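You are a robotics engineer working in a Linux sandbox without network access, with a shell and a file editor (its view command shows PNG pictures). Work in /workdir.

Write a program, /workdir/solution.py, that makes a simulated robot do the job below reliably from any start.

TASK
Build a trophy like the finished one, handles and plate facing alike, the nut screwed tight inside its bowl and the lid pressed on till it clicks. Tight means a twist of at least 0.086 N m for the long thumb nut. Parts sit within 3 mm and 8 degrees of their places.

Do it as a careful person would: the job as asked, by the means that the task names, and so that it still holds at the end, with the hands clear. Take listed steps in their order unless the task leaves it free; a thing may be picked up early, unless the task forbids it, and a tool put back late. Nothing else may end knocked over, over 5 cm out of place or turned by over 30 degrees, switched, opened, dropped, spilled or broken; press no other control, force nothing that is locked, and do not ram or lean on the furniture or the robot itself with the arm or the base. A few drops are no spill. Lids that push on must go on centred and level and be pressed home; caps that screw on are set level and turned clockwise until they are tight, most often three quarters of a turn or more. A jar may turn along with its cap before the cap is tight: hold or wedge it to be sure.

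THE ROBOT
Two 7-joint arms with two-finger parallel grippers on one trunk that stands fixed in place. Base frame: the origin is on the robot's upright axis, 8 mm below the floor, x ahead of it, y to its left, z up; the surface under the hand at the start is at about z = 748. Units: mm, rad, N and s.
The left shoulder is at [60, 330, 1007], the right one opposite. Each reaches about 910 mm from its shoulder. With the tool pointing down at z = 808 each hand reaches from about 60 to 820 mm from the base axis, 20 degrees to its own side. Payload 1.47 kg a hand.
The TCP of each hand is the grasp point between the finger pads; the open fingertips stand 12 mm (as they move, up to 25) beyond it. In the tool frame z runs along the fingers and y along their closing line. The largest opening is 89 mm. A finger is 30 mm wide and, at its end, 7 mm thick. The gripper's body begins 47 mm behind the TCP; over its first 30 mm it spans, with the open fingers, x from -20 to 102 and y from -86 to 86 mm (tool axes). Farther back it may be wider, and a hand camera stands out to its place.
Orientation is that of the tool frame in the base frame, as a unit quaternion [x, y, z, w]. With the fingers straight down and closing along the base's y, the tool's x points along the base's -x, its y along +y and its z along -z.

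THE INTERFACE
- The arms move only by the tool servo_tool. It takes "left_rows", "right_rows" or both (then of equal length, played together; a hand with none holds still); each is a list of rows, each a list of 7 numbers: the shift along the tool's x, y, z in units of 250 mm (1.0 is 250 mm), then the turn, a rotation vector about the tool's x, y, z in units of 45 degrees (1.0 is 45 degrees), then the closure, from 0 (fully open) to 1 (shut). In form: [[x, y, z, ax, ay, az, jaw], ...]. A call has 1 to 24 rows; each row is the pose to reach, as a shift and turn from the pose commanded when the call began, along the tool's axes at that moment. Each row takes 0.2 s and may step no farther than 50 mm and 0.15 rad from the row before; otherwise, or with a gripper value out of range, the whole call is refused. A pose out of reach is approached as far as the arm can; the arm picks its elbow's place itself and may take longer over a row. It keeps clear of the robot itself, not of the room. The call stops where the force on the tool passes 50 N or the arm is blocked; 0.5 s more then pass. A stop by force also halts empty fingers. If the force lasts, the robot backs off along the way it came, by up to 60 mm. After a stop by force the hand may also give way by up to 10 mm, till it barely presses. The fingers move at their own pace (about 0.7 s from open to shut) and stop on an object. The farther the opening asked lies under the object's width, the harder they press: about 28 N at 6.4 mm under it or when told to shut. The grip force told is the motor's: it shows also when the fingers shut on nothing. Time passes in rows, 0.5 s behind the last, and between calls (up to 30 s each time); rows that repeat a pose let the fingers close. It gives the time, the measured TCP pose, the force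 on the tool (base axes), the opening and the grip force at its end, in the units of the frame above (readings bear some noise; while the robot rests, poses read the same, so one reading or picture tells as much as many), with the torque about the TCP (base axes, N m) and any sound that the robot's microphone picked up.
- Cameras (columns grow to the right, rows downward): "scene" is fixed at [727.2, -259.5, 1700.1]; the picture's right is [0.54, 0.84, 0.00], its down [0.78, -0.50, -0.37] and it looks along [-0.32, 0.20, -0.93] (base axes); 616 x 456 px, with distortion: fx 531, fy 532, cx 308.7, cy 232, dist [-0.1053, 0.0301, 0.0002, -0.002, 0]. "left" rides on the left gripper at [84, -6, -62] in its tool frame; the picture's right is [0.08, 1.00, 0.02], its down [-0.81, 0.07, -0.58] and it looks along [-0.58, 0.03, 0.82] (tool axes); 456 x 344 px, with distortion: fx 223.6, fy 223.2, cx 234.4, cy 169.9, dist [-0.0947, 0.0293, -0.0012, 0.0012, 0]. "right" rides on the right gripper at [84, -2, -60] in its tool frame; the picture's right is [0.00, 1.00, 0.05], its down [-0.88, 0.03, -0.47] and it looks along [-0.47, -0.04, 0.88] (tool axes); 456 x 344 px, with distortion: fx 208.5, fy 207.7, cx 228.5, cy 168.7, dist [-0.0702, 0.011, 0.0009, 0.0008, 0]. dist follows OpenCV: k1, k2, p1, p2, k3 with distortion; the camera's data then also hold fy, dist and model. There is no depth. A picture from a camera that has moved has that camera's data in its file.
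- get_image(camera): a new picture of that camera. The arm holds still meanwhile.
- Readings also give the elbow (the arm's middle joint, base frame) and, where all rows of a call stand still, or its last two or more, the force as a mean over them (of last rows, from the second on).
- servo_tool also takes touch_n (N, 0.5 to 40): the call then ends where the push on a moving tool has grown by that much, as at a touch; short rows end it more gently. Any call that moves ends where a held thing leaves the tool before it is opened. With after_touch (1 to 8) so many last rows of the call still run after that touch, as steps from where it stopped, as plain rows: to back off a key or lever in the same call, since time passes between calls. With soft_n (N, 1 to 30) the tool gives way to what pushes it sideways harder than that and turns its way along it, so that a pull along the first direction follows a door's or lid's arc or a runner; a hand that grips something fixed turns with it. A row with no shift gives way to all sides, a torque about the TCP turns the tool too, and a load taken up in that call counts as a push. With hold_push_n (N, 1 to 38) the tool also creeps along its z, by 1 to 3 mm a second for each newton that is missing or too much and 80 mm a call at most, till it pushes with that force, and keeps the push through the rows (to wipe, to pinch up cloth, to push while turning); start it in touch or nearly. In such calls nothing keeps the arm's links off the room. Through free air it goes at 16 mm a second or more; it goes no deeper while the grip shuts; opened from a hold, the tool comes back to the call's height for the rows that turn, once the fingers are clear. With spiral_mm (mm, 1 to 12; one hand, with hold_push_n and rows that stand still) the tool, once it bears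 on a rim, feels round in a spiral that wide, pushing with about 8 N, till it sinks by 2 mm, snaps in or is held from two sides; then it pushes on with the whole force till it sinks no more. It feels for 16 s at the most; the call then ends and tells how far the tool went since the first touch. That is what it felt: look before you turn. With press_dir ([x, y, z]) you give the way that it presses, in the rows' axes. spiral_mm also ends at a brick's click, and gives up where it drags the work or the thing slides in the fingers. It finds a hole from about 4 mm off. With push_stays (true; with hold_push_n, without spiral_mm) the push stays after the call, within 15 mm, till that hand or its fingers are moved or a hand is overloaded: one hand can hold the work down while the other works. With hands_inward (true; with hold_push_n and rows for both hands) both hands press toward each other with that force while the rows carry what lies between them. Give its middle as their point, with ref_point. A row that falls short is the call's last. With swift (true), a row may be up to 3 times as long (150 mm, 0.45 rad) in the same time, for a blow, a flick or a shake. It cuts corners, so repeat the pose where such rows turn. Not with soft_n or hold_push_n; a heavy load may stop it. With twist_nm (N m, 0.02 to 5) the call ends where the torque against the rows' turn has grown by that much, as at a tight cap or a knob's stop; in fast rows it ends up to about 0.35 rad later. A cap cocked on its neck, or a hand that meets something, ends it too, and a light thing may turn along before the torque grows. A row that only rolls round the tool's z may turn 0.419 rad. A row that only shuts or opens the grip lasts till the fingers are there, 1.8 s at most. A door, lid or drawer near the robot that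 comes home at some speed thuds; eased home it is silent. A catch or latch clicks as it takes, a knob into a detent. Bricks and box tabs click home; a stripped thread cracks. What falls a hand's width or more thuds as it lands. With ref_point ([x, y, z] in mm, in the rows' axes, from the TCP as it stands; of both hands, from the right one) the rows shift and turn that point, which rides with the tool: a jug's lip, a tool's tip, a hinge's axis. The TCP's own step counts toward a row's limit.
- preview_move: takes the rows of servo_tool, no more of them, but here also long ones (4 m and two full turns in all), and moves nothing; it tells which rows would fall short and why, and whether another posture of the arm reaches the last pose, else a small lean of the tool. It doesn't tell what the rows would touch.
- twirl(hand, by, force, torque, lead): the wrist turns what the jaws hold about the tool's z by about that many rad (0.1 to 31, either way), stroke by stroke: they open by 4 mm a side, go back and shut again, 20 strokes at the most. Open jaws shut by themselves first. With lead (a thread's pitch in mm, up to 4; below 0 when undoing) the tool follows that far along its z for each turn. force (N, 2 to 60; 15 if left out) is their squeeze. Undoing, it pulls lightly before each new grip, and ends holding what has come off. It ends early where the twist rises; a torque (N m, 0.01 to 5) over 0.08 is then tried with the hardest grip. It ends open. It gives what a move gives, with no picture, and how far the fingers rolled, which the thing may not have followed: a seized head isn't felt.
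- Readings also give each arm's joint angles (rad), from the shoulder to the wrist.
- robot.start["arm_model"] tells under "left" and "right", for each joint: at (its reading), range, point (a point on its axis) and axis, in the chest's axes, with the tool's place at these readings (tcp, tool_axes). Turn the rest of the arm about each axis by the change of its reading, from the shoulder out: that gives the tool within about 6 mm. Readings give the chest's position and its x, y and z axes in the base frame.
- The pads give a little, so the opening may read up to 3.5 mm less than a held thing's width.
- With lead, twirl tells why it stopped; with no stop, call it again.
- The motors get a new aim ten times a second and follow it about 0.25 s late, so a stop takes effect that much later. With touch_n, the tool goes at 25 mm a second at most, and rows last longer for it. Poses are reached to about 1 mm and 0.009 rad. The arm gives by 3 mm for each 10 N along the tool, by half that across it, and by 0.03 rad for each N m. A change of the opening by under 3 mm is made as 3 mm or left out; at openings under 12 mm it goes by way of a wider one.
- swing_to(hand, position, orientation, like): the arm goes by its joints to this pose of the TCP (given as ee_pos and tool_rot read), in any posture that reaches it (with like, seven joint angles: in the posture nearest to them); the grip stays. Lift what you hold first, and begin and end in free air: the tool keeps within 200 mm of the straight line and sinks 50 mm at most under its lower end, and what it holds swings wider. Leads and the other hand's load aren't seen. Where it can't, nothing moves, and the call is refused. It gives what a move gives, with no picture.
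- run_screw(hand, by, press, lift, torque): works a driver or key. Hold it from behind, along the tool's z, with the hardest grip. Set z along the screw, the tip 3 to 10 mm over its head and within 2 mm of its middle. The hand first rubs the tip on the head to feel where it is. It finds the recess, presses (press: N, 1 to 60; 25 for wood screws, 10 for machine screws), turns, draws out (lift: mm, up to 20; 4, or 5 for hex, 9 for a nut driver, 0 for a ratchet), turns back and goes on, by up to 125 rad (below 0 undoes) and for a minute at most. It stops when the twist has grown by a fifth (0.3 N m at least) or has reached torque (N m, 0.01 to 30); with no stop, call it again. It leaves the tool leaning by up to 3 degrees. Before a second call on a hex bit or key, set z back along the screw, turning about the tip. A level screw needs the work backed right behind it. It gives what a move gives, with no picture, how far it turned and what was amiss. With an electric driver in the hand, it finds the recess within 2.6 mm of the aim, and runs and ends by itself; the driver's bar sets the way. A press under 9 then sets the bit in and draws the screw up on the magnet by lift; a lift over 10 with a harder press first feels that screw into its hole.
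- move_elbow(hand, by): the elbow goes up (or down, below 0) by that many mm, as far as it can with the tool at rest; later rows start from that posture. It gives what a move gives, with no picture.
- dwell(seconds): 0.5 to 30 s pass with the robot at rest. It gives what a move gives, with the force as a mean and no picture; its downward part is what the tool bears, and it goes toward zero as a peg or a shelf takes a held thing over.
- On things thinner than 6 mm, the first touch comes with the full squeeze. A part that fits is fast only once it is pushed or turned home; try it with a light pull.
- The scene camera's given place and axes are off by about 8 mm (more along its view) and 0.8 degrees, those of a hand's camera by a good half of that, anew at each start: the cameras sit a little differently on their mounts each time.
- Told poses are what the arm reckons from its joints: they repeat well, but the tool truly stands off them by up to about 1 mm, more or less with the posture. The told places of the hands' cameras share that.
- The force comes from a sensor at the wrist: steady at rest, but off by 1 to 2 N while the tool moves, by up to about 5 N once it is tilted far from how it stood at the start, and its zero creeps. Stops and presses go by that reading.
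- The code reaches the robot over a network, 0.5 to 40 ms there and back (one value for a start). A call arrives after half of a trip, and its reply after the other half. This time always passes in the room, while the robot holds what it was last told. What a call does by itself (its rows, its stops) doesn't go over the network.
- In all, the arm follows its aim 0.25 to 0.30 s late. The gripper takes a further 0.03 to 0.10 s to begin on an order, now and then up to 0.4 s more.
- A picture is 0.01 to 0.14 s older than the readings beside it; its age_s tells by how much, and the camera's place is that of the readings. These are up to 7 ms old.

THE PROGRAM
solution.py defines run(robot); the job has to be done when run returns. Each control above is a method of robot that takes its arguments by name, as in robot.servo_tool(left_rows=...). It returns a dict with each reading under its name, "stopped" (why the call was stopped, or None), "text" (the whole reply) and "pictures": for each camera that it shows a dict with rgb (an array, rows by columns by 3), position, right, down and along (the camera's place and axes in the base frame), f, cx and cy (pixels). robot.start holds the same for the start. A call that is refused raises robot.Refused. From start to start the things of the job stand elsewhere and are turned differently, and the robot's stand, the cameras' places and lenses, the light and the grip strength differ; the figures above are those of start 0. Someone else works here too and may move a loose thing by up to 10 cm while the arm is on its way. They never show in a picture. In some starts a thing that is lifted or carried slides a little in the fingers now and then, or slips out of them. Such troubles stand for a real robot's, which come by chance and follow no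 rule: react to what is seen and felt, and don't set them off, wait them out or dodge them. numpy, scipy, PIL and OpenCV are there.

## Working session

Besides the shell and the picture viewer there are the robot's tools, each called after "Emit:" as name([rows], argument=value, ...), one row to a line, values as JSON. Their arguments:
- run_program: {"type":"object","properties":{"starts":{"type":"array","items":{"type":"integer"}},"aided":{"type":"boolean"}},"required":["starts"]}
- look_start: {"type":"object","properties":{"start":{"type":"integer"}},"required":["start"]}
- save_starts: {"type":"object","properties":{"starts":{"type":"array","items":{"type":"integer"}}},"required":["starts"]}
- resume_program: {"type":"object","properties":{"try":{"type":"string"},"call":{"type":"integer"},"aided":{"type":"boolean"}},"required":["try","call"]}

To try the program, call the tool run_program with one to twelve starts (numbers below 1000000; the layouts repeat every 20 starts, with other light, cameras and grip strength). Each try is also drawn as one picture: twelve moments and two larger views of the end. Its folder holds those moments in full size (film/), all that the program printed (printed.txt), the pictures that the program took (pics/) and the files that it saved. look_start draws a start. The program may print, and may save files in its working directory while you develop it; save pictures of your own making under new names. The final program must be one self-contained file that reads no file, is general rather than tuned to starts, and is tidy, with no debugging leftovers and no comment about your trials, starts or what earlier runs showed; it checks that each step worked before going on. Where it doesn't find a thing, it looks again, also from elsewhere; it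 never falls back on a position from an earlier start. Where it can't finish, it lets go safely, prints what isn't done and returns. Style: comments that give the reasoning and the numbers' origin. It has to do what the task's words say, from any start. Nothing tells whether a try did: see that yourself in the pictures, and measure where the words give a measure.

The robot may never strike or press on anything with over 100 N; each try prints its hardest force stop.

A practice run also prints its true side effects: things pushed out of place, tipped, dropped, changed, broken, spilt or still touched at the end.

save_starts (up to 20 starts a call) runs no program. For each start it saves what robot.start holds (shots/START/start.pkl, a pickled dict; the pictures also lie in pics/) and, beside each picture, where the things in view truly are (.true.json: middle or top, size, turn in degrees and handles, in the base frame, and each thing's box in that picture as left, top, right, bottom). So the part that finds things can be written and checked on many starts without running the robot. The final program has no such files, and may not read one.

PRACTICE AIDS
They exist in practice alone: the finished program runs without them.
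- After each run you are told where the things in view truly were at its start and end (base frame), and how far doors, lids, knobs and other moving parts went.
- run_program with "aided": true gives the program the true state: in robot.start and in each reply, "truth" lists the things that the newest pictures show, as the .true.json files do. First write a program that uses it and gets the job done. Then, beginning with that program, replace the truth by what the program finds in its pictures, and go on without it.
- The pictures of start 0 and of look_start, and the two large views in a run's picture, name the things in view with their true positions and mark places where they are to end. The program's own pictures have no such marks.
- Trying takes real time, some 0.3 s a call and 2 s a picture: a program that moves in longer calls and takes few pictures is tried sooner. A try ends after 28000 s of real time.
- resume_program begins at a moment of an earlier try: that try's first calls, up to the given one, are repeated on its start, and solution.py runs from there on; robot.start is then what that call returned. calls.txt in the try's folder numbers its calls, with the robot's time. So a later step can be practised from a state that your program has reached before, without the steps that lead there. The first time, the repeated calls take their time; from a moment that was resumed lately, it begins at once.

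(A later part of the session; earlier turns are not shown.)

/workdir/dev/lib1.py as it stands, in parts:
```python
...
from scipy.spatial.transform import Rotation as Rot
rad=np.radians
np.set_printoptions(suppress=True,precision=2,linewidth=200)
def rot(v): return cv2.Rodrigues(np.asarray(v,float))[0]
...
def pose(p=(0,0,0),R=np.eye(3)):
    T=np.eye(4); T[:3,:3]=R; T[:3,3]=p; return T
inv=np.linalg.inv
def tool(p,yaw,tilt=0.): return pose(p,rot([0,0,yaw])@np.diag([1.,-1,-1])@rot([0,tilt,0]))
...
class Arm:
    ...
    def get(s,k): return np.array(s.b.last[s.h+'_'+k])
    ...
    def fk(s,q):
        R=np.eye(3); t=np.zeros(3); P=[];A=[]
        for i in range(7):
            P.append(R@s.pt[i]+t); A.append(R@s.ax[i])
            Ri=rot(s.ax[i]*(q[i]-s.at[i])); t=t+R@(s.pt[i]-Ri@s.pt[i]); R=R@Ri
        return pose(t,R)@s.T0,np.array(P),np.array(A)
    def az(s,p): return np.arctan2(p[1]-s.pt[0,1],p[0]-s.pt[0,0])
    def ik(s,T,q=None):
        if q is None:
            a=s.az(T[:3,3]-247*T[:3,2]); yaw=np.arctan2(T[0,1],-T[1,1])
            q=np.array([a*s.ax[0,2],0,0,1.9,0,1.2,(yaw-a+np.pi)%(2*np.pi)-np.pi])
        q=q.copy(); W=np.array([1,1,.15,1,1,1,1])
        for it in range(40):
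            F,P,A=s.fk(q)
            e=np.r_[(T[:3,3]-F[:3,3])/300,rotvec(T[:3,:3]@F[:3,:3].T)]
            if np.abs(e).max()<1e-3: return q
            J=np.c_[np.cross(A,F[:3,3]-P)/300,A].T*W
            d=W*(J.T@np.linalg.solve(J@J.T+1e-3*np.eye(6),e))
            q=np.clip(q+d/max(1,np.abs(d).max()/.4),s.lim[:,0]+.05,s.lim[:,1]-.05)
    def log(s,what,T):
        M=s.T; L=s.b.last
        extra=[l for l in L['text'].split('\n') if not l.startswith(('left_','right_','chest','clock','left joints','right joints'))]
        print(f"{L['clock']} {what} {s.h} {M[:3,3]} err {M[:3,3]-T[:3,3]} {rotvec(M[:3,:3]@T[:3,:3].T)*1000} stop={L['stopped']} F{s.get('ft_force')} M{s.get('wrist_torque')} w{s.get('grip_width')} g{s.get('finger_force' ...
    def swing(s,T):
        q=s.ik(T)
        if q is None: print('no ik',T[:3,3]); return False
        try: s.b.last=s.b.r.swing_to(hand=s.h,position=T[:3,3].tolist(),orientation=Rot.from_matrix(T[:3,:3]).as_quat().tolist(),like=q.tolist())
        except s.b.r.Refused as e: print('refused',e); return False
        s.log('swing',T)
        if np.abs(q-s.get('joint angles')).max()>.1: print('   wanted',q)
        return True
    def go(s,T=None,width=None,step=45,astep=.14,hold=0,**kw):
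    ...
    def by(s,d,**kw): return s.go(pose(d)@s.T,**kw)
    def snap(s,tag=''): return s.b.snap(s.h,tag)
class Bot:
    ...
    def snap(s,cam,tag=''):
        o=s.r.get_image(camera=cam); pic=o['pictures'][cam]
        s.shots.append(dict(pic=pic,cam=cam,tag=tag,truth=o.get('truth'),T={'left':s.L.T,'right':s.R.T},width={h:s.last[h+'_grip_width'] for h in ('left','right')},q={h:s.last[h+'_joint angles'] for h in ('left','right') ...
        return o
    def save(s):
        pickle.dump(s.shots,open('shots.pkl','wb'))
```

View /workdir/view/s.png

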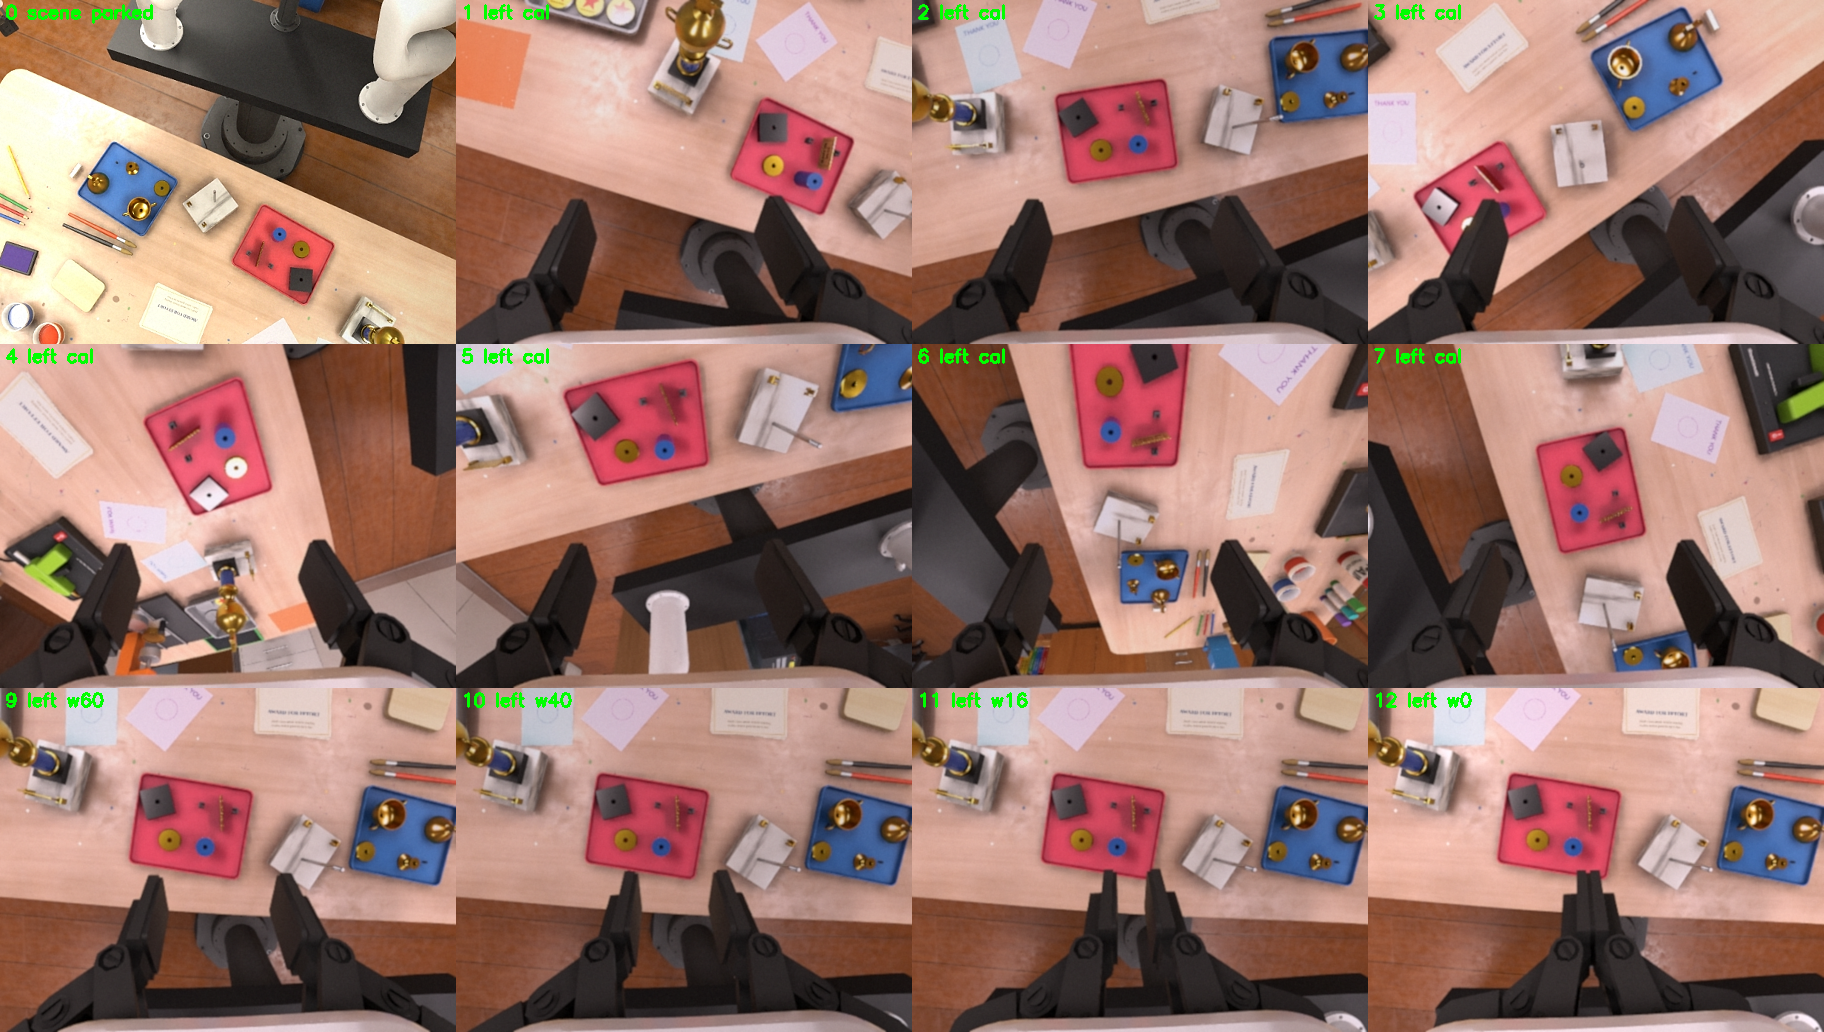

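```bash
cd /workdir
cat > dev/cal0.py <<'E'
import sys; sys.path.insert(0,'/workdir/dev')
from lib1 import *
from scipy.optimize import least_squares
class View:
    def __init__(s,pic):
        s.rgb=pic['rgb']; R=np.array([pic['right'],pic['down'],pic['along']]).T
        u,_,v=np.linalg.svd(R); s.told=pose(pic['position'],u@v); s.T=s.told
        s.K=np.array([[pic['f'],0,pic['cx']],[0,pic['fy'],pic['cy']],[0,0,1]]); s.dist=np.array(pic['dist'])
    def project(s,P):
        c=(P-s.T[:3,3])@s.T[:3,:3]; z=np.maximum(c[...,2],1e-3); x=np.clip(c[...,0]/z,-3,3); y=np.clip(c[...,1]/z,-3,3)
        k1,k2,p1,p2,k3=s.dist; r=x*x+y*y; g=1+r*(k1+r*(k2+r*k3))
        return np.stack([(x*g+2*p1*x*y+p2*(r+2*x*x))*s.K[0,0]+s.K[0,2],(y*g+p1*(r+2*y*y)+2*p2*x*y)*s.K[1,1]+s.K[1,2]],-1)
    def rays(s,uv):
        n=cv2.undistortPointsIter(np.asarray(uv,float).reshape(-1,1,2),s.K,s.dist,None,None,(3,30,1e-6)).reshape(-1,2)
        d=np.c_[n,np.ones(len(n))]; return (d/np.linalg.norm(d,axis=1)[:,None])@s.T[:3,:3].T
def calib(views,z0=745,verbose=True):
    st=1.5; X,Y=np.meshgrid(np.arange(300,950,st),np.arange(-700,700,st))
    G=np.stack([X,Y,X*0+z0],-1); flat=[];ok=[]
    for v in views:
        v.T=v.told
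        uv=v.project(G).astype(np.float32)
        g=np.log(cv2.cvtColor(v.rgb,cv2.COLOR_RGB2GRAY).astype(np.float32)+20)
        f=cv2.remap(g,uv[...,0],uv[...,1],cv2.INTER_CUBIC,borderMode=cv2.BORDER_REPLICATE)
        f=cv2.GaussianBlur(f,(0,0),1.2)-cv2.GaussianBlur(f,(0,0),6)
        m=np.zeros(g.shape,np.uint8); m[2:185,2:-2]=1; m[2:280,170:280]=1
        m=cv2.remap(m,uv[...,0],uv[...,1],cv2.INTER_NEAREST)*(np.linalg.norm(G-v.T[:3,3],axis=-1)<1.7*(v.T[2,3]-z0))
        flat.append(f); ok.append(cv2.erode(m.astype(np.uint8),np.ones((21,21),np.uint8)))
    tid=[];vid=[];dirs=[]; n=0; taken=np.ones_like(ok[0]); r=8; S=14
    for i,v in enumerate(views):
        C=cv2.goodFeaturesToTrack(np.tanh(flat[i]*6),80,.01,10,mask=ok[i]&taken,blockSize=7)
        for x,y in C.reshape(-1,2).astype(int):
            if min(x,y)<r+S or x>=X.shape[1]-r-S or y>=X.shape[0]-r-S: continue
            obs=[(i,x,y)]
            for j in range(len(views)):
                if j==i or not ok[j][y,x]: continue
                M=cv2.matchTemplate(flat[j][y-r-S:y+r+S+1,x-r-S:x+r+S+1],flat[i][y-r:y+r+1,x-r:x+r+1],cv2.TM_CCOEFF_NORMED)
                _,best,_,(a,b)=cv2.minMaxLoc(M)
                if best<.85 or min(a,b)==0 or max(a,b)==2*S: continue
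                Q=M[b-1:b+2,a-1:a+2]; g=np.array([Q[1,2]-Q[1,0],Q[2,1]-Q[0,1]])/2
                c=(Q[2,2]+Q[0,0]-Q[0,2]-Q[2,0])/4
                H=np.array([[Q[1,2]+Q[1,0]-2*Q[1,1],c],[c,Q[2,1]+Q[0,1]-2*Q[1,1]]])
                if np.linalg.eigvalsh(H)[1]>-.02: continue
                d=-np.linalg.solve(H,g); obs.append((j,x+a-S+d[0],y+b-S+d[1]))
            if len(obs)<3: continue
            cv2.circle(taken,(int(x),int(y)),10,0,-1)
            for j,a,b in obs:
                d=(np.array([300+a*st,-700+b*st,z0])-views[j].told[:3,3])@views[j].told[:3,:3]
                tid.append(n); vid.append(j); dirs.append(d/np.linalg.norm(d))
            n+=1
    tid=np.array(tid);vid=np.array(vid);dirs=np.array(dirs); told=np.array([v.told for v in views])
    def tri(x):
        T=(told@pose(x[:3],rot(x[3:6]/400)))[vid]; o=T[:,:3,3]; d=np.einsum('nij,nj->ni',T[:,:3,:3],dirs)
        A=np.eye(3)-d[:,:,None]*d[:,None,:]; SA=np.zeros((n,3,3)); Sb=np.zeros((n,3))
        np.add.at(SA,tid,A); np.add.at(Sb,tid,np.einsum('nij,nj->ni',A,o))
        P=np.linalg.solve(SA,Sb[...,None])[...,0]
        return P,np.einsum('nij,nj->ni',A,P[tid]-o)
    x=np.zeros(6)
    for sc in (2,.4):
        res=least_squares(lambda x:np.r_[tri(x)[1].ravel(),x*.05],x,loss='cauchy',f_scale=sc); x=res.x
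    P,e=tri(x); err=np.zeros(n); np.maximum.at(err,tid,np.linalg.norm(e,axis=1)); z=P[err<.8,2]
    zz=np.arange(720,770,.1); dens=np.exp(-.5*((z[:,None]-zz)/.7)**2).sum(0)
    for v in views: v.T=v.told@pose(x[:3],rot(x[3:]/400))
    if verbose: print('tracks',n,len(z),'obs',len(tid),'x',x[:3],np.degrees(x[3:]/400),'med',np.median(np.linalg.norm(e,axis=1)).round(2),'z',zz[dens.argmax()].round(1),np.percentile(z,[10,25,50,75]),'sd',np.sqrt(np.diag(inv(res.jac.T@res.jac)))*.25)
    return x,zz[dens.argmax()]
if __name__=='__main__':
    for run in sys.argv[1:]:
        S=pickle.load(open(run+'/shots.pkl','rb'))
        print(run,min(t['foot_top_z'][0] for t in S[0]['truth']))
        for h in ('left','right'):
            t=time.time(); V=[View(s['pic']) for s in S if s['cam']==h and s['tag']=='cal']; calib(V)
E
python3 dev/cal0.py runs/004_start3
cat dev/lib1.py > solution.py; cat >> solution.py <<'E'
def run(robot):
    b=Bot(robot)
    def park(a): a.swing(tool([330,a.side*520,1100],a.side*.6))
    park(b.L); park(b.R)
    b.snap('scene','parked')
    for a in (b.L,b.R):
        s=a.side
        for (x,y,z,yaw,tilt) in [(450,450,1040,0,30),(450,240,1040,0,30),(450,30,1040,0,30),(520,100,1040,-90,25),(560,100,1040,-90,-10),(450,250,1040,-165,0),(560,350,1040,90,-10),(520,300,1040,90,25)]:
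            p=[x,s*y,z]
            if a.swing(tool(p,a.az(p)-s*rad(yaw),rad(tilt))): a.snap('cal')
        a.swing(tool([600,s*400,1020],-s*1.4,.5))
        for w in (60,30,0):
            a.go(width=w); a.snap('w%d'%w)
        a.go(width=89)
        park(a)
    b.save()
E
sed -i 's/^        print(f"{L/        if VERB: print(f"{L/; s/^rad=np.radians/rad=np.radians; VERB=0/' solution.py; sed -i "s/^        if np.abs(q-s.get.*//" solution.py
```

```text
runs/004_start3 736.0
tracks 116 69 obs 486 x [-1.76  2.69  1.32] [ 0.02 -0.1  -0.11] med 0.42 z 737.0 [736.67 737.9  746.26 764.07] sd [0.09 0.16 0.09 0.15 0.07 0.07]
tracks 31 20 obs 97 x [-0.36  1.97 -2.51] [-0.44  0.2  -0.1 ] med 0.42 z 742.2 [737.37 741.74 746.95 767.89] sd [0.46 0.74 0.35 1.04 0.24 0.29]
```

Emit:
run_program(starts=[0,5,6,13], aided=true)

```text
start 0: the program ran to its end; ended at 53 s after 46 calls; force stops 0; side effects: none; picture: runs/005_start0/film.png
truly, at the start (base frame, mm): marble trophy base middle [603.0, -88.0, 822.0], turned -99.0 degrees; trophy plate middle [500.0, -176.0, 768.0], turned -170.0 degrees; trophy plinth middle [450.0, -261.0, 759.0], turned -85.0 degrees; trophy collar middle [521.0, -303.0, 756.0], turned -66.0 degrees; trophy column middle [569.0, -240.0, 773.0], turned -73.0 degrees; trophy collar middle [583.0, 75.0, 756.0], turned -75.0 degrees; trophy stem middle [591.0, 134.0, 764.0], turned -155.0 degrees; trophy bowl middle [510.0, 115.0, 770.0], turned -132.0 degrees; long thumb nut middle [552.0, 209.0, 760.0], turned -40.0 degrees; star lid middle [466.0, -424.0, 778.0], turned 21.0 degrees; red trophy parts tray middle [499.0, -251.0, 757.0], turned 56.0 degrees; blue trophy parts tray middle [543.0, 158.0, 755.0], turned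 81.0 degrees; paint brush middle [637.0, -316.0, 753.0], turned 74.0 degrees; paint brush middle [684.0, -310.0, 753.0], turned 77.0 degrees
truly, at the end (base frame, mm): marble trophy base middle [603.0, -88.0, 822.0], turned -99.0 degrees; trophy plate middle [500.0, -176.0, 768.0], turned -170.0 degrees; trophy plinth middle [450.0, -261.0, 759.0], turned -85.0 degrees; trophy collar middle [521.0, -303.0, 756.0], turned -66.0 degrees; trophy column middle [569.0, -240.0, 773.0], turned -73.0 degrees; trophy collar middle [583.0, 75.0, 756.0], turned -75.0 degrees; trophy stem middle [591.0, 134.0, 764.0], turned -155.0 degrees; trophy bowl middle [510.0, 115.0, 770.0], turned -132.0 degrees; long thumb nut middle [552.0, 209.0, 760.0], turned -40.0 degrees; star lid middle [466.0, -424.0, 778.0], turned 21.0 degrees; blunt pencil middle [574.0, -561.0, 751.0], turned 88.0 degrees
no ik [ 520. -100. 1040.]
no ik [ 450. -250. 1040.]
no ik [ 520. -300. 1040.]
no ik [ 600. -400. 1020.]

start 5: the program ran to its end; ended at 56 s after 46 calls; force stops 0; side effects: none; picture: runs/005_start5/film.png
truly, at the start (base frame, mm): marble trophy base middle [513.0, 73.0, 820.0], turned 11.0 degrees; trophy plate middle [482.0, -158.0, 766.0], turned -53.0 degrees; trophy plinth middle [463.0, -77.0, 757.0], turned -80.0 degrees; trophy collar middle [380.0, -102.0, 754.0], turned 22.0 degrees; trophy column middle [396.0, -152.0, 771.0], turned 7.0 degrees; trophy collar middle [449.0, 353.0, 754.0], turned -71.0 degrees; trophy stem middle [452.0, 261.0, 762.0], turned -172.0 degrees; trophy bowl middle [503.0, 315.0, 768.0], turned 118.0 degrees; long thumb nut middle [436.0, -279.0, 754.0], turned -177.0 degrees; star lid middle [508.0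, -304.0, 776.0], turned 159.0 degrees; blue trophy parts tray middle [480.0, 280.0, 753.0], turned -97.0 degrees; red trophy parts tray middle [442.0, -122.0, 755.0], turned -82.0 degrees; paint brush middle [579.0, -219.0, 751.0], turned 99.0 degrees; paint brush middle [630.0, -179.0, 751.0], turned 86.0 degrees; blunt pencil middle [548.0, -464.0, 750.0], turned 58.0 degrees; blunt pencil middle [609.0, -448.0, 750.0], turned 82.0 degrees
truly, at the end (base frame, mm): marble trophy base middle [513.0, 73.0, 820.0], turned 11.0 degrees; trophy plate middle [482.0, -158.0, 766.0], turned -53.0 degrees; trophy plinth middle [463.0, -77.0, 757.0], turned -80.0 degrees; trophy collar middle [380.0, -102.0, 754.0], turned 22.0 degrees; trophy column middle [396.0, -152.0, 771.0], turned 7.0 degrees; trophy collar middle [449.0, 353.0, 754.0], turned -71.0 degrees; trophy stem middle [452.0, 261.0, 762.0], turned -172.0 degrees; trophy bowl middle [503.0, 315.0, 768.0], turned 118.0 degrees; long thumb nut middle [436.0, -279.0, 754.0], turned -177.0 degrees; star lid middle [508.0, -304.0, 776.0], turned 159.0 degrees; blunt pencil middle [548.0, -464.0, 750.0], turned 58.0 degrees; finished trophy middle [623.0, 503.0, 855.0], turned -49.0 degrees
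truly, parts that move: glue gun stand switch turns from -12 (shut) to 12 (open) degrees: -12 at the start, -12 to -12 on the way, -12 at the end; shavings drawer slides from 0 (shut) to 60 (open) mm: 0 at the start, 0 to 0 on the way, 0 at the end; sharpener crank turns from 0 (shut) to 360 (open) degrees: -0 at the start, -0 to -0 on the way, -0 at the end
no ik [ 520. -100. 1040.]
no ik [ 450. -250. 1040.]
no ik [ 520. -300. 1040.]
no ik [ 600. -400. 1020.]

start 6: the program ran to its end; ended at 56 s after 46 calls; force stops 0; side effects: none; picture: runs/005_start6/film.png
truly, at the start (base frame, mm): marble trophy base middle [611.0, -125.0, 812.0], turned -150.0 degrees; trophy plate middle [556.0, 59.0, 757.0], turned 159.0 degrees; trophy plinth middle [599.0, 108.0, 748.0], turned -28.0 degrees; trophy collar middle [514.0, 143.0, 745.0], turned -129.0 degrees; trophy column middle [507.0, 91.0, 762.0], turned 36.0 degrees; trophy collar middle [422.0, -284.0, 745.0], turned 26.0 degrees; trophy stem middle [442.0, -351.0, 753.0], turned -51.0 degrees; trophy bowl middle [514.0, -259.0, 759.0], turned -148.0 degrees; long thumb nut middle [458.0, -393.0, 761.0], turned -168.0 degrees; star lid middle [528.0, -354.0, 772.0], turned 118.0 degrees; red trophy parts tray middle [548.0, 102.0, 746.0], turned -113.0 degrees; blue trophy parts tray middle [478.0, -322.0, 744.0], turned -84.0 degrees; finished trophy middle [690.0, 268.0, 846.0], turned -149.0 degrees; paint brush middle [607.0, -361.0, 743.0], turned 97.0 degrees; paint brush middle [654.0, -373.0, 743.0], turned 82.0 degrees; greeting card middle [771.0, 118.0, 738.0], turned -105.0 degrees
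truly, at the end (base frame, mm): marble trophy base middle [611.0, -125.0, 812.0], turned -150.0 degrees; trophy plate middle [556.0, 59.0, 757.0], turned 159.0 degrees; trophy plinth middle [599.0, 108.0, 748.0], turned -28.0 degrees; trophy collar middle [514.0, 143.0, 745.0], turned -129.0 degrees; trophy column middle [507.0, 91.0, 762.0], turned 36.0 degrees; trophy collar middle [422.0, -284.0, 745.0], turned 26.0 degrees; trophy stem middle [442.0, -351.0, 753.0], turned -51.0 degrees; trophy bowl middle [514.0, -259.0, 759.0], turned -148.0 degrees; long thumb nut middle [458.0, -393.0, 761.0], turned -168.0 degrees; star lid middle [528.0, -354.0, 772.0], turned 118.0 degrees; blue trophy parts tray middle [478.0, -322.0, 744.0], turned -84.0 degrees; blunt pencil middle [586.0, -603.0, 741.0], turned 78.0 degrees
no ik [ 520. -100. 1040.]
no ik [ 450. -250. 1040.]
no ik [ 520. -300. 1040.]
no ik [ 600. -400. 1020.]

start 13: the program ran to its end; ended at 53 s after 46 calls; force stops 0; side effects: none; picture: runs/005_start13/film.png
truly, at the start (base frame, mm): marble trophy base middle [609.0, -8.0, 805.0], turned 75.0 degrees; trophy plate middle [497.0, -158.0, 751.0], turned 77.0 degrees; trophy plinth middle [514.0, -286.0, 742.0], turned -29.0 degrees; trophy collar middle [595.0, -245.0, 739.0], turned -144.0 degrees; trophy column middle [586.0, -184.0, 756.0], turned 142.0 degrees; trophy collar middle [508.0, 141.0, 739.0], turned -164.0 degrees; trophy stem middle [549.0, 224.0, 747.0], turned 166.0 degrees; trophy bowl middle [442.0, 180.0, 753.0], turned 167.0 degrees; long thumb nut middle [610.0, -334.0, 739.0], turned 29.0 degrees; star lid middle [482.0, 260.0, 765.0], turned 91.0 degrees; red trophy parts tray middle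 [544.0, -218.0, 740.0], turned 99.0 degrees; paint brush middle [710.0, -273.0, 736.0], turned 102.0 degrees; paint brush middle [732.0, -225.0, 736.0], turned 96.0 degrees; blunt pencil middle [709.0, -519.0, 734.0], turned 93.0 degrees; blunt pencil middle [758.0, -494.0, 734.0], turned 92.0 degrees; blue trophy parts tray middle [509.0, 216.0, 738.0], turned 76.0 degrees
truly, at the end (base frame, mm): marble trophy base middle [609.0, -8.0, 805.0], turned 75.0 degrees; trophy plate middle [497.0, -158.0, 751.0], turned 77.0 degrees; trophy plinth middle [514.0, -286.0, 742.0], turned -29.0 degrees; trophy collar middle [595.0, -245.0, 739.0], turned -144.0 degrees; trophy column middle [586.0, -184.0, 756.0], turned 142.0 degrees; trophy collar middle [508.0, 141.0, 739.0], turned -164.0 degrees; trophy stem middle [549.0, 224.0, 747.0], turned 166.0 degrees; trophy bowl middle [442.0, 180.0, 753.0], turned 167.0 degrees; long thumb nut middle [610.0, -334.0, 739.0], turned 29.0 degrees; star lid middle [482.0, 260.0, 765.0], turned 91.0 degrees; finished trophy middle [557.0, 394.0, 839.0], turned -104.0 degrees
no ik [ 520. -100. 1040.]
no ik [ 450. -250. 1040.]
no ik [ 520. -300. 1040.]
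no ik [ 600. -400. 1020.]
```

```bash
cd /workdir; python3 dev/cal0.py runs/005_start*; python3 - <<'E'
import pickle,cv2,numpy as np
rows=[]
for s in (0,5,6,13):
    S=pickle.load(open(f'runs/005_start{s}/shots.pkl','rb'))
    R=[x for x in S if x['cam']=='right']
    rows.append(np.hstack([x['pic']['rgb'][:,:,::-1] for x in (S[2],S[8],S[9],R[1])]))
cv2.imwrite('view/s.png',np.vstack(rows))
import sys; sys.path.insert(0,'dev')
from lib1 import *
class Rb: pass
for s in range(0,20,3):
    r=Rb(); r.start=pickle.load(open(f'shots/{s}/start.pkl','rb')); b=Bot(r)
    for a in (b.L,b.R):
        c=r.start['pictures'][a.h]; M=inv(a.T)@pose(c['position'],np.array([c['right'],c['down'],c['along']]).T)
        print(s,a.h,a.T[:3,3],M[:3,3],M[:3,2],c['f'],c['rgb'].shape,a.get('joint angles'))
for a in (b.L,b.R):
    F,P,A=a.fk(np.zeros(7)); print(F,'\n',np.c_[P,A])
E
```

```text
runs/005_start0 748.0
tracks 84 43 obs 345 x [-4.58  3.84 -4.95] [-0.26 -0.25 -0.34] med 0.5 z 747.2 [746.1  747.22 755.06 774.71] sd [0.13 0.18 0.13 0.18 0.1  0.1 ]
tracks 48 41 obs 149 x [ 2.46 -0.18 -3.55] [-0.06  0.04 -0.04] med 0.29 z 750.4 [748.52 750.34 753.97 756.95] sd [0.21 0.34 0.14 0.32 0.15 0.1 ]
runs/005_start13 731.0
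tracks 111 76 obs 445 x [ 1.72 -0.74  0.62] [-0.11 -0.2  -0.4 ] med 0.29 z 731.3 [730.93 731.34 733.21 741.5 ] sd [0.09 0.13 0.09 0.12 0.07 0.06]
tracks 21 20 obs 63 x [-0.58  3.64  3.81] [ 0.23 -0.09  0.44] med 0.22 z 731.8 [731.54 731.87 735.62 741.26] sd [0.39 0.68 0.23 0.64 0.29 0.17]
runs/005_start5 746.0
tracks 134 96 obs 505 x [ 5.22  0.9  -3.41] [0.15 0.26 0.19] med 0.4 z 745.1 [744.79 745.61 748.41 761.7 ] sd [0.1  0.14 0.08 0.13 0.08 0.07]
tracks 45 33 obs 136 x [-0.67  1.38  4.49] [-0.04  0.71 -0.18] med 0.27 z 748.3 [746.78 748.27 750.55 754.38] sd [0.25 0.42 0.14 0.41 0.19 0.14]
runs/005_start6 737.0
tracks 80 48 obs 297 x [ 1.31  2.07 -2.93] [ 0.67 -0.17 -0.27] med 0.33 z 738.3 [737.95 738.28 741.6  748.76] sd [0.13 0.21 0.11 0.2  0.1  0.09]
tracks 60 48 obs 188 x [0.92 0.41 6.04] [-0.53 -0.15 -0.29] med 0.33 z 737.3 [737.1  737.63 740.76 747.71] sd [0.16 0.26 0.12 0.25 0.11 0.09]
0 left [ 370.8  125.1 1070.1] [ 83.8  -4.9 -62.3] [-0.57  0.03  0.82] 223.6 (344, 456, 3) [ 0.76 -0.36 -0.15  2.1  -0.05  1.4  -2.51]
0 right [ 386.1 -255.  1071.1] [ 84.   -1.8 -59.7] [-0.47 -0.04  0.88] 208.5 (344, 456, 3) [ 1.1  -0.65 -0.63  2.19 -0.36  1.51 -2.54]
3 left [ 439.8  144.4 1049.3] [ 87.1  -3.7 -65.7] [-0.55  0.03  0.83] 211.6 (344, 456, 3) [ 0.84 -0.21 -0.35  2.01 -0.07  1.33 -2.62]
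3 right [ 427.1 -178.7 1028. ] [ 88.7  -0.4 -59.9] [-0.58 -0.02  0.82] 191.5 (344, 456, 3) [ 1.15 -0.36 -0.66  2.14 -0.23  1.29 -2.55]
6 left [ 449.7  108.9 1027.1] [ 91.9  -4.8 -62.5] [-0.45  0.    0.89] 233.1 (344, 456, 3) [ 0.64 -0.1  -0.12  1.98 -0.01  1.26 -2.62]
6 right [ 406.2 -342.6 1066.1] [ 93.26   2.99 -65.19] [-0.51  0.05  0.86] 186.2 (344, 456, 3) [ 1.29 -0.89 -0.85  2.14 -0.62  1.66 -2.54]
9 left [434.9 159.4 998. ] [ 88.   -1.5 -64.8] [-0.58  0.06  0.81] 253.1 (344, 456, 3) [ 0.86 -0.23 -0.4   2.18 -0.1   1.18 -2.63]
9 right [ 423.4 -186.2 1053. ] [ 87.93   3.93 -65.62] [-0.58  0.01  0.82] 216.0 (344, 456, 3) [ 1.15 -0.39 -0.64  2.09 -0.23  1.37 -2.55]
12 left [ 425.4  348.8 1039.4] [ 91.3   -0.66 -60.3 ] [-0.59  0.06  0.81] 235.1 (344, 456, 3) [-0.8  -0.48  0.61  2.2   0.27  1.36  2.83]
12 right [ 378.9  -97.7 1059.6] [ 89.4   -1.52 -63.9 ] [-0.51 -0.06  0.86] 230.5 (344, 456, 3) [ 0.85 -0.29 -0.19  2.07 -0.06  1.36 -2.46]
15 left [ 413.7  209.  1074.3] [ 91.98  -4.3  -60.68] [-0.54 -0.02  0.84] 194.8 (344, 456, 3) [ 1.24 -0.51 -0.7   2.08 -0.32  1.47 -2.5 ]
15 right [ 363.4 -146.1 1081.1] [ 95.27  -2.6  -65.39] [-0.52 -0.07  0.85] 192.6 (344, 456, 3) [ 1.03 -0.46 -0.37  2.12 -0.16  1.45 -2.43]
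18 left [ 497.3   18.8 1091.3] [ 86.47  -5.63 -64.96] [-0.56 -0.03  0.83] 200.9 (344, 456, 3) [ 0.32  0.23  0.35  1.42 -0.08  1.51 -2.47]
18 right [ 459.2 -446.6 1008.9] [ 94.7  -4.6 -65. ] [-0.5  -0.04  0.86] 208.8 (344, 456, 3) [-1.21 -0.31  0.82  2.13  0.24  1.24  2.65]
[[  -1.      0.     -0.    -41.14]
 [  -0.     -1.     -0.    330.09]
 [  -0.     -0.      1.   1889.12]
 [   0.      0.      0.      1.  ]] 
 [[  60.    330.1  1006.9     0.      0.     -1.  ]
 [  60.    330.1  1006.9    -0.      1.      0.  ]
 [  60.    330.07 1299.89    0.     -0.     -1.  ]
 [ 112.45  330.09 1299.85   -0.      1.     -0.  ]
 [  34.95  330.08 1642.4    -0.      0.     -1.  ]
 [  34.95  330.08 1642.4    -0.      1.     -0.  ]
 [ -41.07  330.07 1739.32    0.      0.     -1.  ]]
[[  -1.      0.      0.    -40.88]
 [  -0.     -1.      0.   -330.02]
 [   0.      0.      1.   1889.26]
 [   0.      0.      0.      1.  ]] 
 [[  60.   -329.9  1006.9     0.      0.      1.  ]
 [  60.   -329.9  1006.9     0.      1.      0.  ]
 [  59.99 -329.9  1299.92    0.     -0.      1.  ]
 [ 112.54 -329.94 1299.92   -0.      1.     -0.  ]
 [  35.18 -329.97 1642.42    0.     -0.      1.  ]
 [  35.18 -329.97 1642.42   -0.      1.     -0.  ]
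 [ -40.86 -329.94 1739.46    0.      0.      1.  ]]
```

View /workdir/view/s.png

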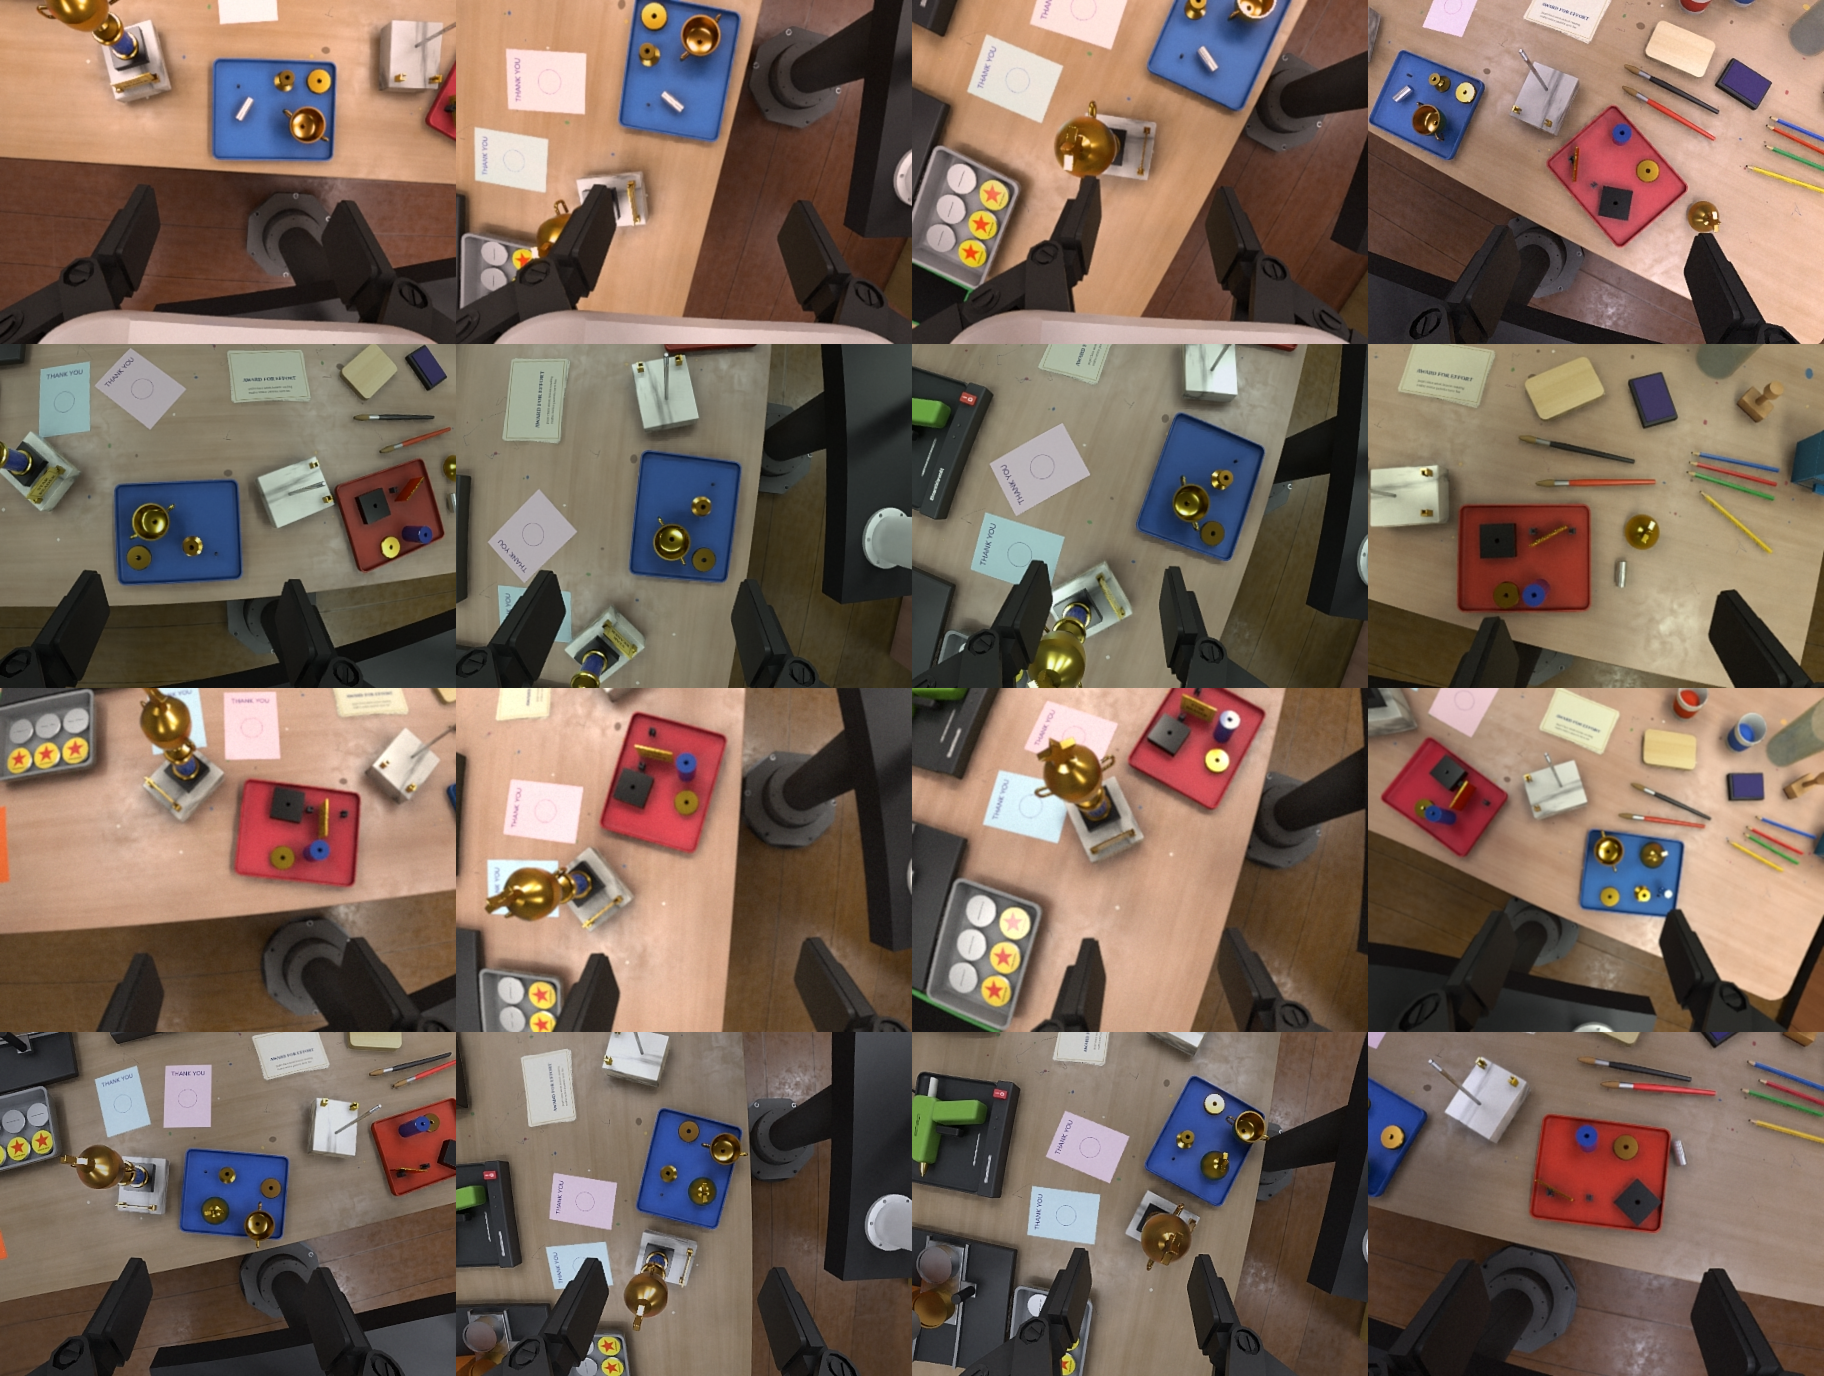

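```bash
cd /workdir; python3 - <<'E'
s=open('dev/lib1.py').read()
s=s.replace("(yaw-a+np.pi)%(2*np.pi)-np.pi])","s.side*((yaw-a+np.pi)%(2*np.pi)-np.pi)])")
s=s.replace('        print(f"{L','        if VERB or L["stopped"] or extra: print(f"{L').replace('rad=np.radians','rad=np.radians; VERB=0')
s=s.replace("        if np.abs(q-s.get('joint angles')).max()>.1: print('   wanted',q)\n","")
s=s.replace("    def snap(s,tag=''): return","""    def lookpose(s,target,dist,yaw,tilt):
        T=tool([0,0,0],rad(yaw),rad(tilt)); d=np.array([-.5,0,.866])
        T[:3,3]=np.array(target)-T[:3,:3]@(np.array([89,0,-63])+d*dist); return T
    def look(s,target,dist,yaw,tilt,tag='',top=1010):
        T=s.lookpose(target,dist,yaw,tilt); U=T.copy(); U[2,3]=max(U[2,3],top)
        if s.swing(U):
            s.go(T); s.snap(tag); s.go(U)
    def snap(s,tag=''): return""")
s+='''
CAL=[(450,450,1040,0,30),(450,240,1040,0,30),(450,30,1040,0,30),(520,100,1040,-90,25),(560,100,1040,-90,-10),(450,250,1040,-165,0),(560,350,1040,90,-10),(520,300,1040,90,25)]
def park(a): a.swing(tool([330,a.side*520,1100],a.side*.6))
def survey(a):
    s=a.side
    for (x,y,z,yaw,tilt) in CAL:
        p=[x,s*y,z]
        if a.swing(tool(p,a.az(p)-s*rad(yaw),rad(tilt))): a.snap('cal')
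'''
open('dev/lib1.py','w').write(s)
E
cat dev/lib1.py > solution.py; cat >> solution.py <<'E'
def run(robot):
    b=Bot(robot); L,R=b.L,b.R
    park(L); park(R); b.snap('scene','parked')
    z=731
    survey(L)
    L.look([557+10,394-2,z+170],150,180-14,-55,'finhigh',1050)
    L.look([557+10,394-2,z+120],160,180-14,-50,'finmid',1050)
    L.look([557-40,394+10,z+45],150,180-14,-22,'finlow',1050)
    L.look([549,224,z+20],150,90,0,'stem')
    L.look([549,224,z+20],150,0,30,'stem')
    L.look([442,180,z+25],145,0,30,'bowl')
    L.look([442,180,z+25],150,-100,-15,'bowl')
    L.look([482,260,z+40],150,0,30,'lid')
    L.look([482,260,z+35],175,0,-15,'lid')
    L.look([609,-8,z+30],260,-20,30,'base')
    park(L)
    survey(R)
    R.look([609,-8,z+30],260,20,30,'base')
    R.look([609+40,-8-10-32,z+45],140,75,55,'post')
    R.look([609,-8,z+90],220,-100,-10,'base')
    R.look([609,-8,z+90],220,170,-10,'base')
    R.look([610,-334,z+8],150,29,-10,'nut')
    R.look([610,-334,z+8],150,-151,-10,'nut')
    R.look([610,-334,z+8],150,0,30,'nut')
    R.look([497,-158,z+20],160,-13,-5,'plate')
    R.look([497,-158,z+20],160,167,-5,'plate')
    R.look([530,-260,z+15],160,0,30,'plinth')
    park(R)
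    b.save()
E
```

```text
(no output)
```

Emit:
run_program(starts=[13], aided=true)

```text
start 13: the program ran to its end; ended at 170 s after 117 calls; force stops 0; side effects: none; picture: runs/006_start13/film.png
truly, at the start (base frame, mm): marble trophy base middle [609.0, -8.0, 805.0], turned 75.0 degrees; trophy plate middle [497.0, -158.0, 751.0], turned 77.0 degrees; trophy plinth middle [514.0, -286.0, 742.0], turned -29.0 degrees; trophy collar middle [595.0, -245.0, 739.0], turned -144.0 degrees; trophy column middle [586.0, -184.0, 756.0], turned 142.0 degrees; trophy collar middle [508.0, 141.0, 739.0], turned -164.0 degrees; trophy stem middle [549.0, 224.0, 747.0], turned 166.0 degrees; trophy bowl middle [442.0, 180.0, 753.0], turned 167.0 degrees; long thumb nut middle [610.0, -334.0, 739.0], turned 29.0 degrees; star lid middle [482.0, 260.0, 765.0], turned 91.0 degrees; red trophy parts tray middle [544.0, -218.0, 740.0], turned 99.0 degrees; paint brush middle [710.0, -273.0, 736.0], turned 102.0 degrees; paint brush middle [732.0, -225.0, 736.0], turned 96.0 degrees; blunt pencil middle [709.0, -519.0, 734.0], turned 93.0 degrees; blunt pencil middle [758.0, -494.0, 734.0], turned 92.0 degrees; blue trophy parts tray middle [509.0, 216.0, 738.0], turned 76.0 degrees
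truly, at the end (base frame, mm): marble trophy base middle [609.0, -8.0, 805.0], turned 75.0 degrees; trophy plate middle [497.0, -158.0, 751.0], turned 77.0 degrees; trophy plinth middle [514.0, -286.0, 742.0], turned -29.0 degrees; trophy collar middle [595.0, -245.0, 739.0], turned -144.0 degrees; trophy column middle [586.0, -184.0, 756.0], turned 142.0 degrees; trophy collar middle [508.0, 141.0, 739.0], turned -164.0 degrees; trophy stem middle [549.0, 224.0, 747.0], turned 166.0 degrees; trophy bowl middle [442.0, 180.0, 753.0], turned 167.0 degrees; long thumb nut middle [610.0, -334.0, 739.0], turned 29.0 degrees; star lid middle [482.0, 260.0, 765.0], turned 91.0 degrees; finished trophy middle [557.0, 394.0, 839.0], turned -104.0 degrees
```

```bash
cd /workdir; python3 dev/cal0.py runs/006_start13; cat > dev/ortho.py <<'E'
import sys; sys.path.insert(0,'/workdir/dev')
from cal0 import *
def load(run):
    S=pickle.load(open(run+'/shots.pkl','rb'))
    for s in S: s['v']=View(s['pic'])
    for h in ('left','right'):
        V=[s['v'] for s in S if s['cam']==h and s['tag']=='cal']
        if not V: continue
        x,z=calib(V,verbose=False)
        for s in S:
            if s['cam']==h: s['v'].T=s['v'].told@pose(x[:3],rot(x[3:]/400))
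    return S
def ortho(v,o,ex,ey,xr,yr,sc,tick=10):
    X,Y=np.meshgrid(np.arange(xr[0],xr[1],1/sc),np.arange(yr[1],yr[0],-1/sc))
    uv=v.project(np.array(o)+X[...,None]*np.array(ex)+Y[...,None]*np.array(ey)).astype(np.float32)
    im=cv2.remap(v.rgb[:,:,::-1].copy(),uv[...,0],uv[...,1],cv2.INTER_CUBIC)
    im=(255*(im/255.)**.7).astype(np.uint8)
    for x in range(int(np.ceil(xr[0]/tick))*tick,xr[1],tick):
        cv2.putText(im,str(x),(int((x-xr[0])*sc)-8,12),0,.4,(0,255,0),1)
        for y in range(int(np.ceil(yr[0]/tick))*tick,yr[1],tick):
            cv2.drawMarker(im,(int((x-xr[0])*sc),int((yr[1]-y)*sc)),(0,255,0),0,5)
            cv2.putText(im,str(y),(0,int((yr[1]-y)*sc)+4),0,.4,(0,255,0),1)
    return im
def tile(ims,cols,name='view/s.png'):
    h=max(i.shape[0] for i in ims); w=max(i.shape[1] for i in ims)
    ims=[cv2.copyMakeBorder(i,0,h-i.shape[0],0,w-i.shape[1],0) for i in ims]
    while len(ims)%cols: ims.append(ims[0]*0)
    cv2.imwrite(name,np.vstack([np.hstack(ims[i:i+cols]) for i in range(0,len(ims),cols)]))
def u(a): return np.array([np.cos(rad(a)),np.sin(rad(a)),0])
Z=np.array([0,0,1.])
E
python3 - <<'E'
import sys; sys.path.insert(0,'dev')
from ortho import *
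S=load('runs/006_start13'); print([(i,s['tag']) for i,s in enumerate(S) if s['tag']!='cal'])
z=731; F=np.array([557,394,z]); B=np.array([609,-8,z])
ims=[ortho(S[9]['v'],F+u(-14)*12,u(-104),Z,(-50,50),(120,222),6),
ortho(S[10]['v'],F+u(-14)*12,u(-104),Z,(-50,50),(70,172),6),
ortho(S[11]['v'],F-u(-14)*42,u(-104),Z,(-50,50),(-5,97),6),
ortho(S[27]['v'],B+Z*28,u(75),u(165),(-60,60),(-61,61),5),
ortho(S[28]['v'],B+Z*46,u(75),u(165),(-50,50),(-60,42),6),
ortho(S[14]['v'],[442,180,z+40],u(167),u(257),(-50,50),(-51,51),6)]
tile(ims,3)
E
```

```text
runs/006_start13 731.0
tracks 108 76 obs 427 x [ 1.7  -0.84  0.59] [-0.13 -0.21 -0.4 ] med 0.33 z 731.6 [731.36 731.6  733.3  743.61] sd [0.09 0.14 0.09 0.12 0.07 0.06]
tracks 77 55 obs 274 x [-0.11  4.85  4.19] [ 0.4  -0.12  0.44] med 0.33 z 732.5 [731.57 732.87 740.66 743.07] sd [0.13 0.23 0.12 0.22 0.11 0.09]
[(0, 'parked'), (9, 'finhigh'), (10, 'finmid'), (11, 'finlow'), (12, 'stem'), (13, 'stem'), (14, 'bowl'), (15, 'bowl'), (16, 'lid'), (17, 'lid'), (18, 'base'), (27, 'base'), (28, 'post'), (29, 'base'), (30, 'base'), (31, 'nut'), (32, 'nut'), (33, 'nut'), (34, 'plate'), (35, 'plate'), (36, 'plinth')]
```

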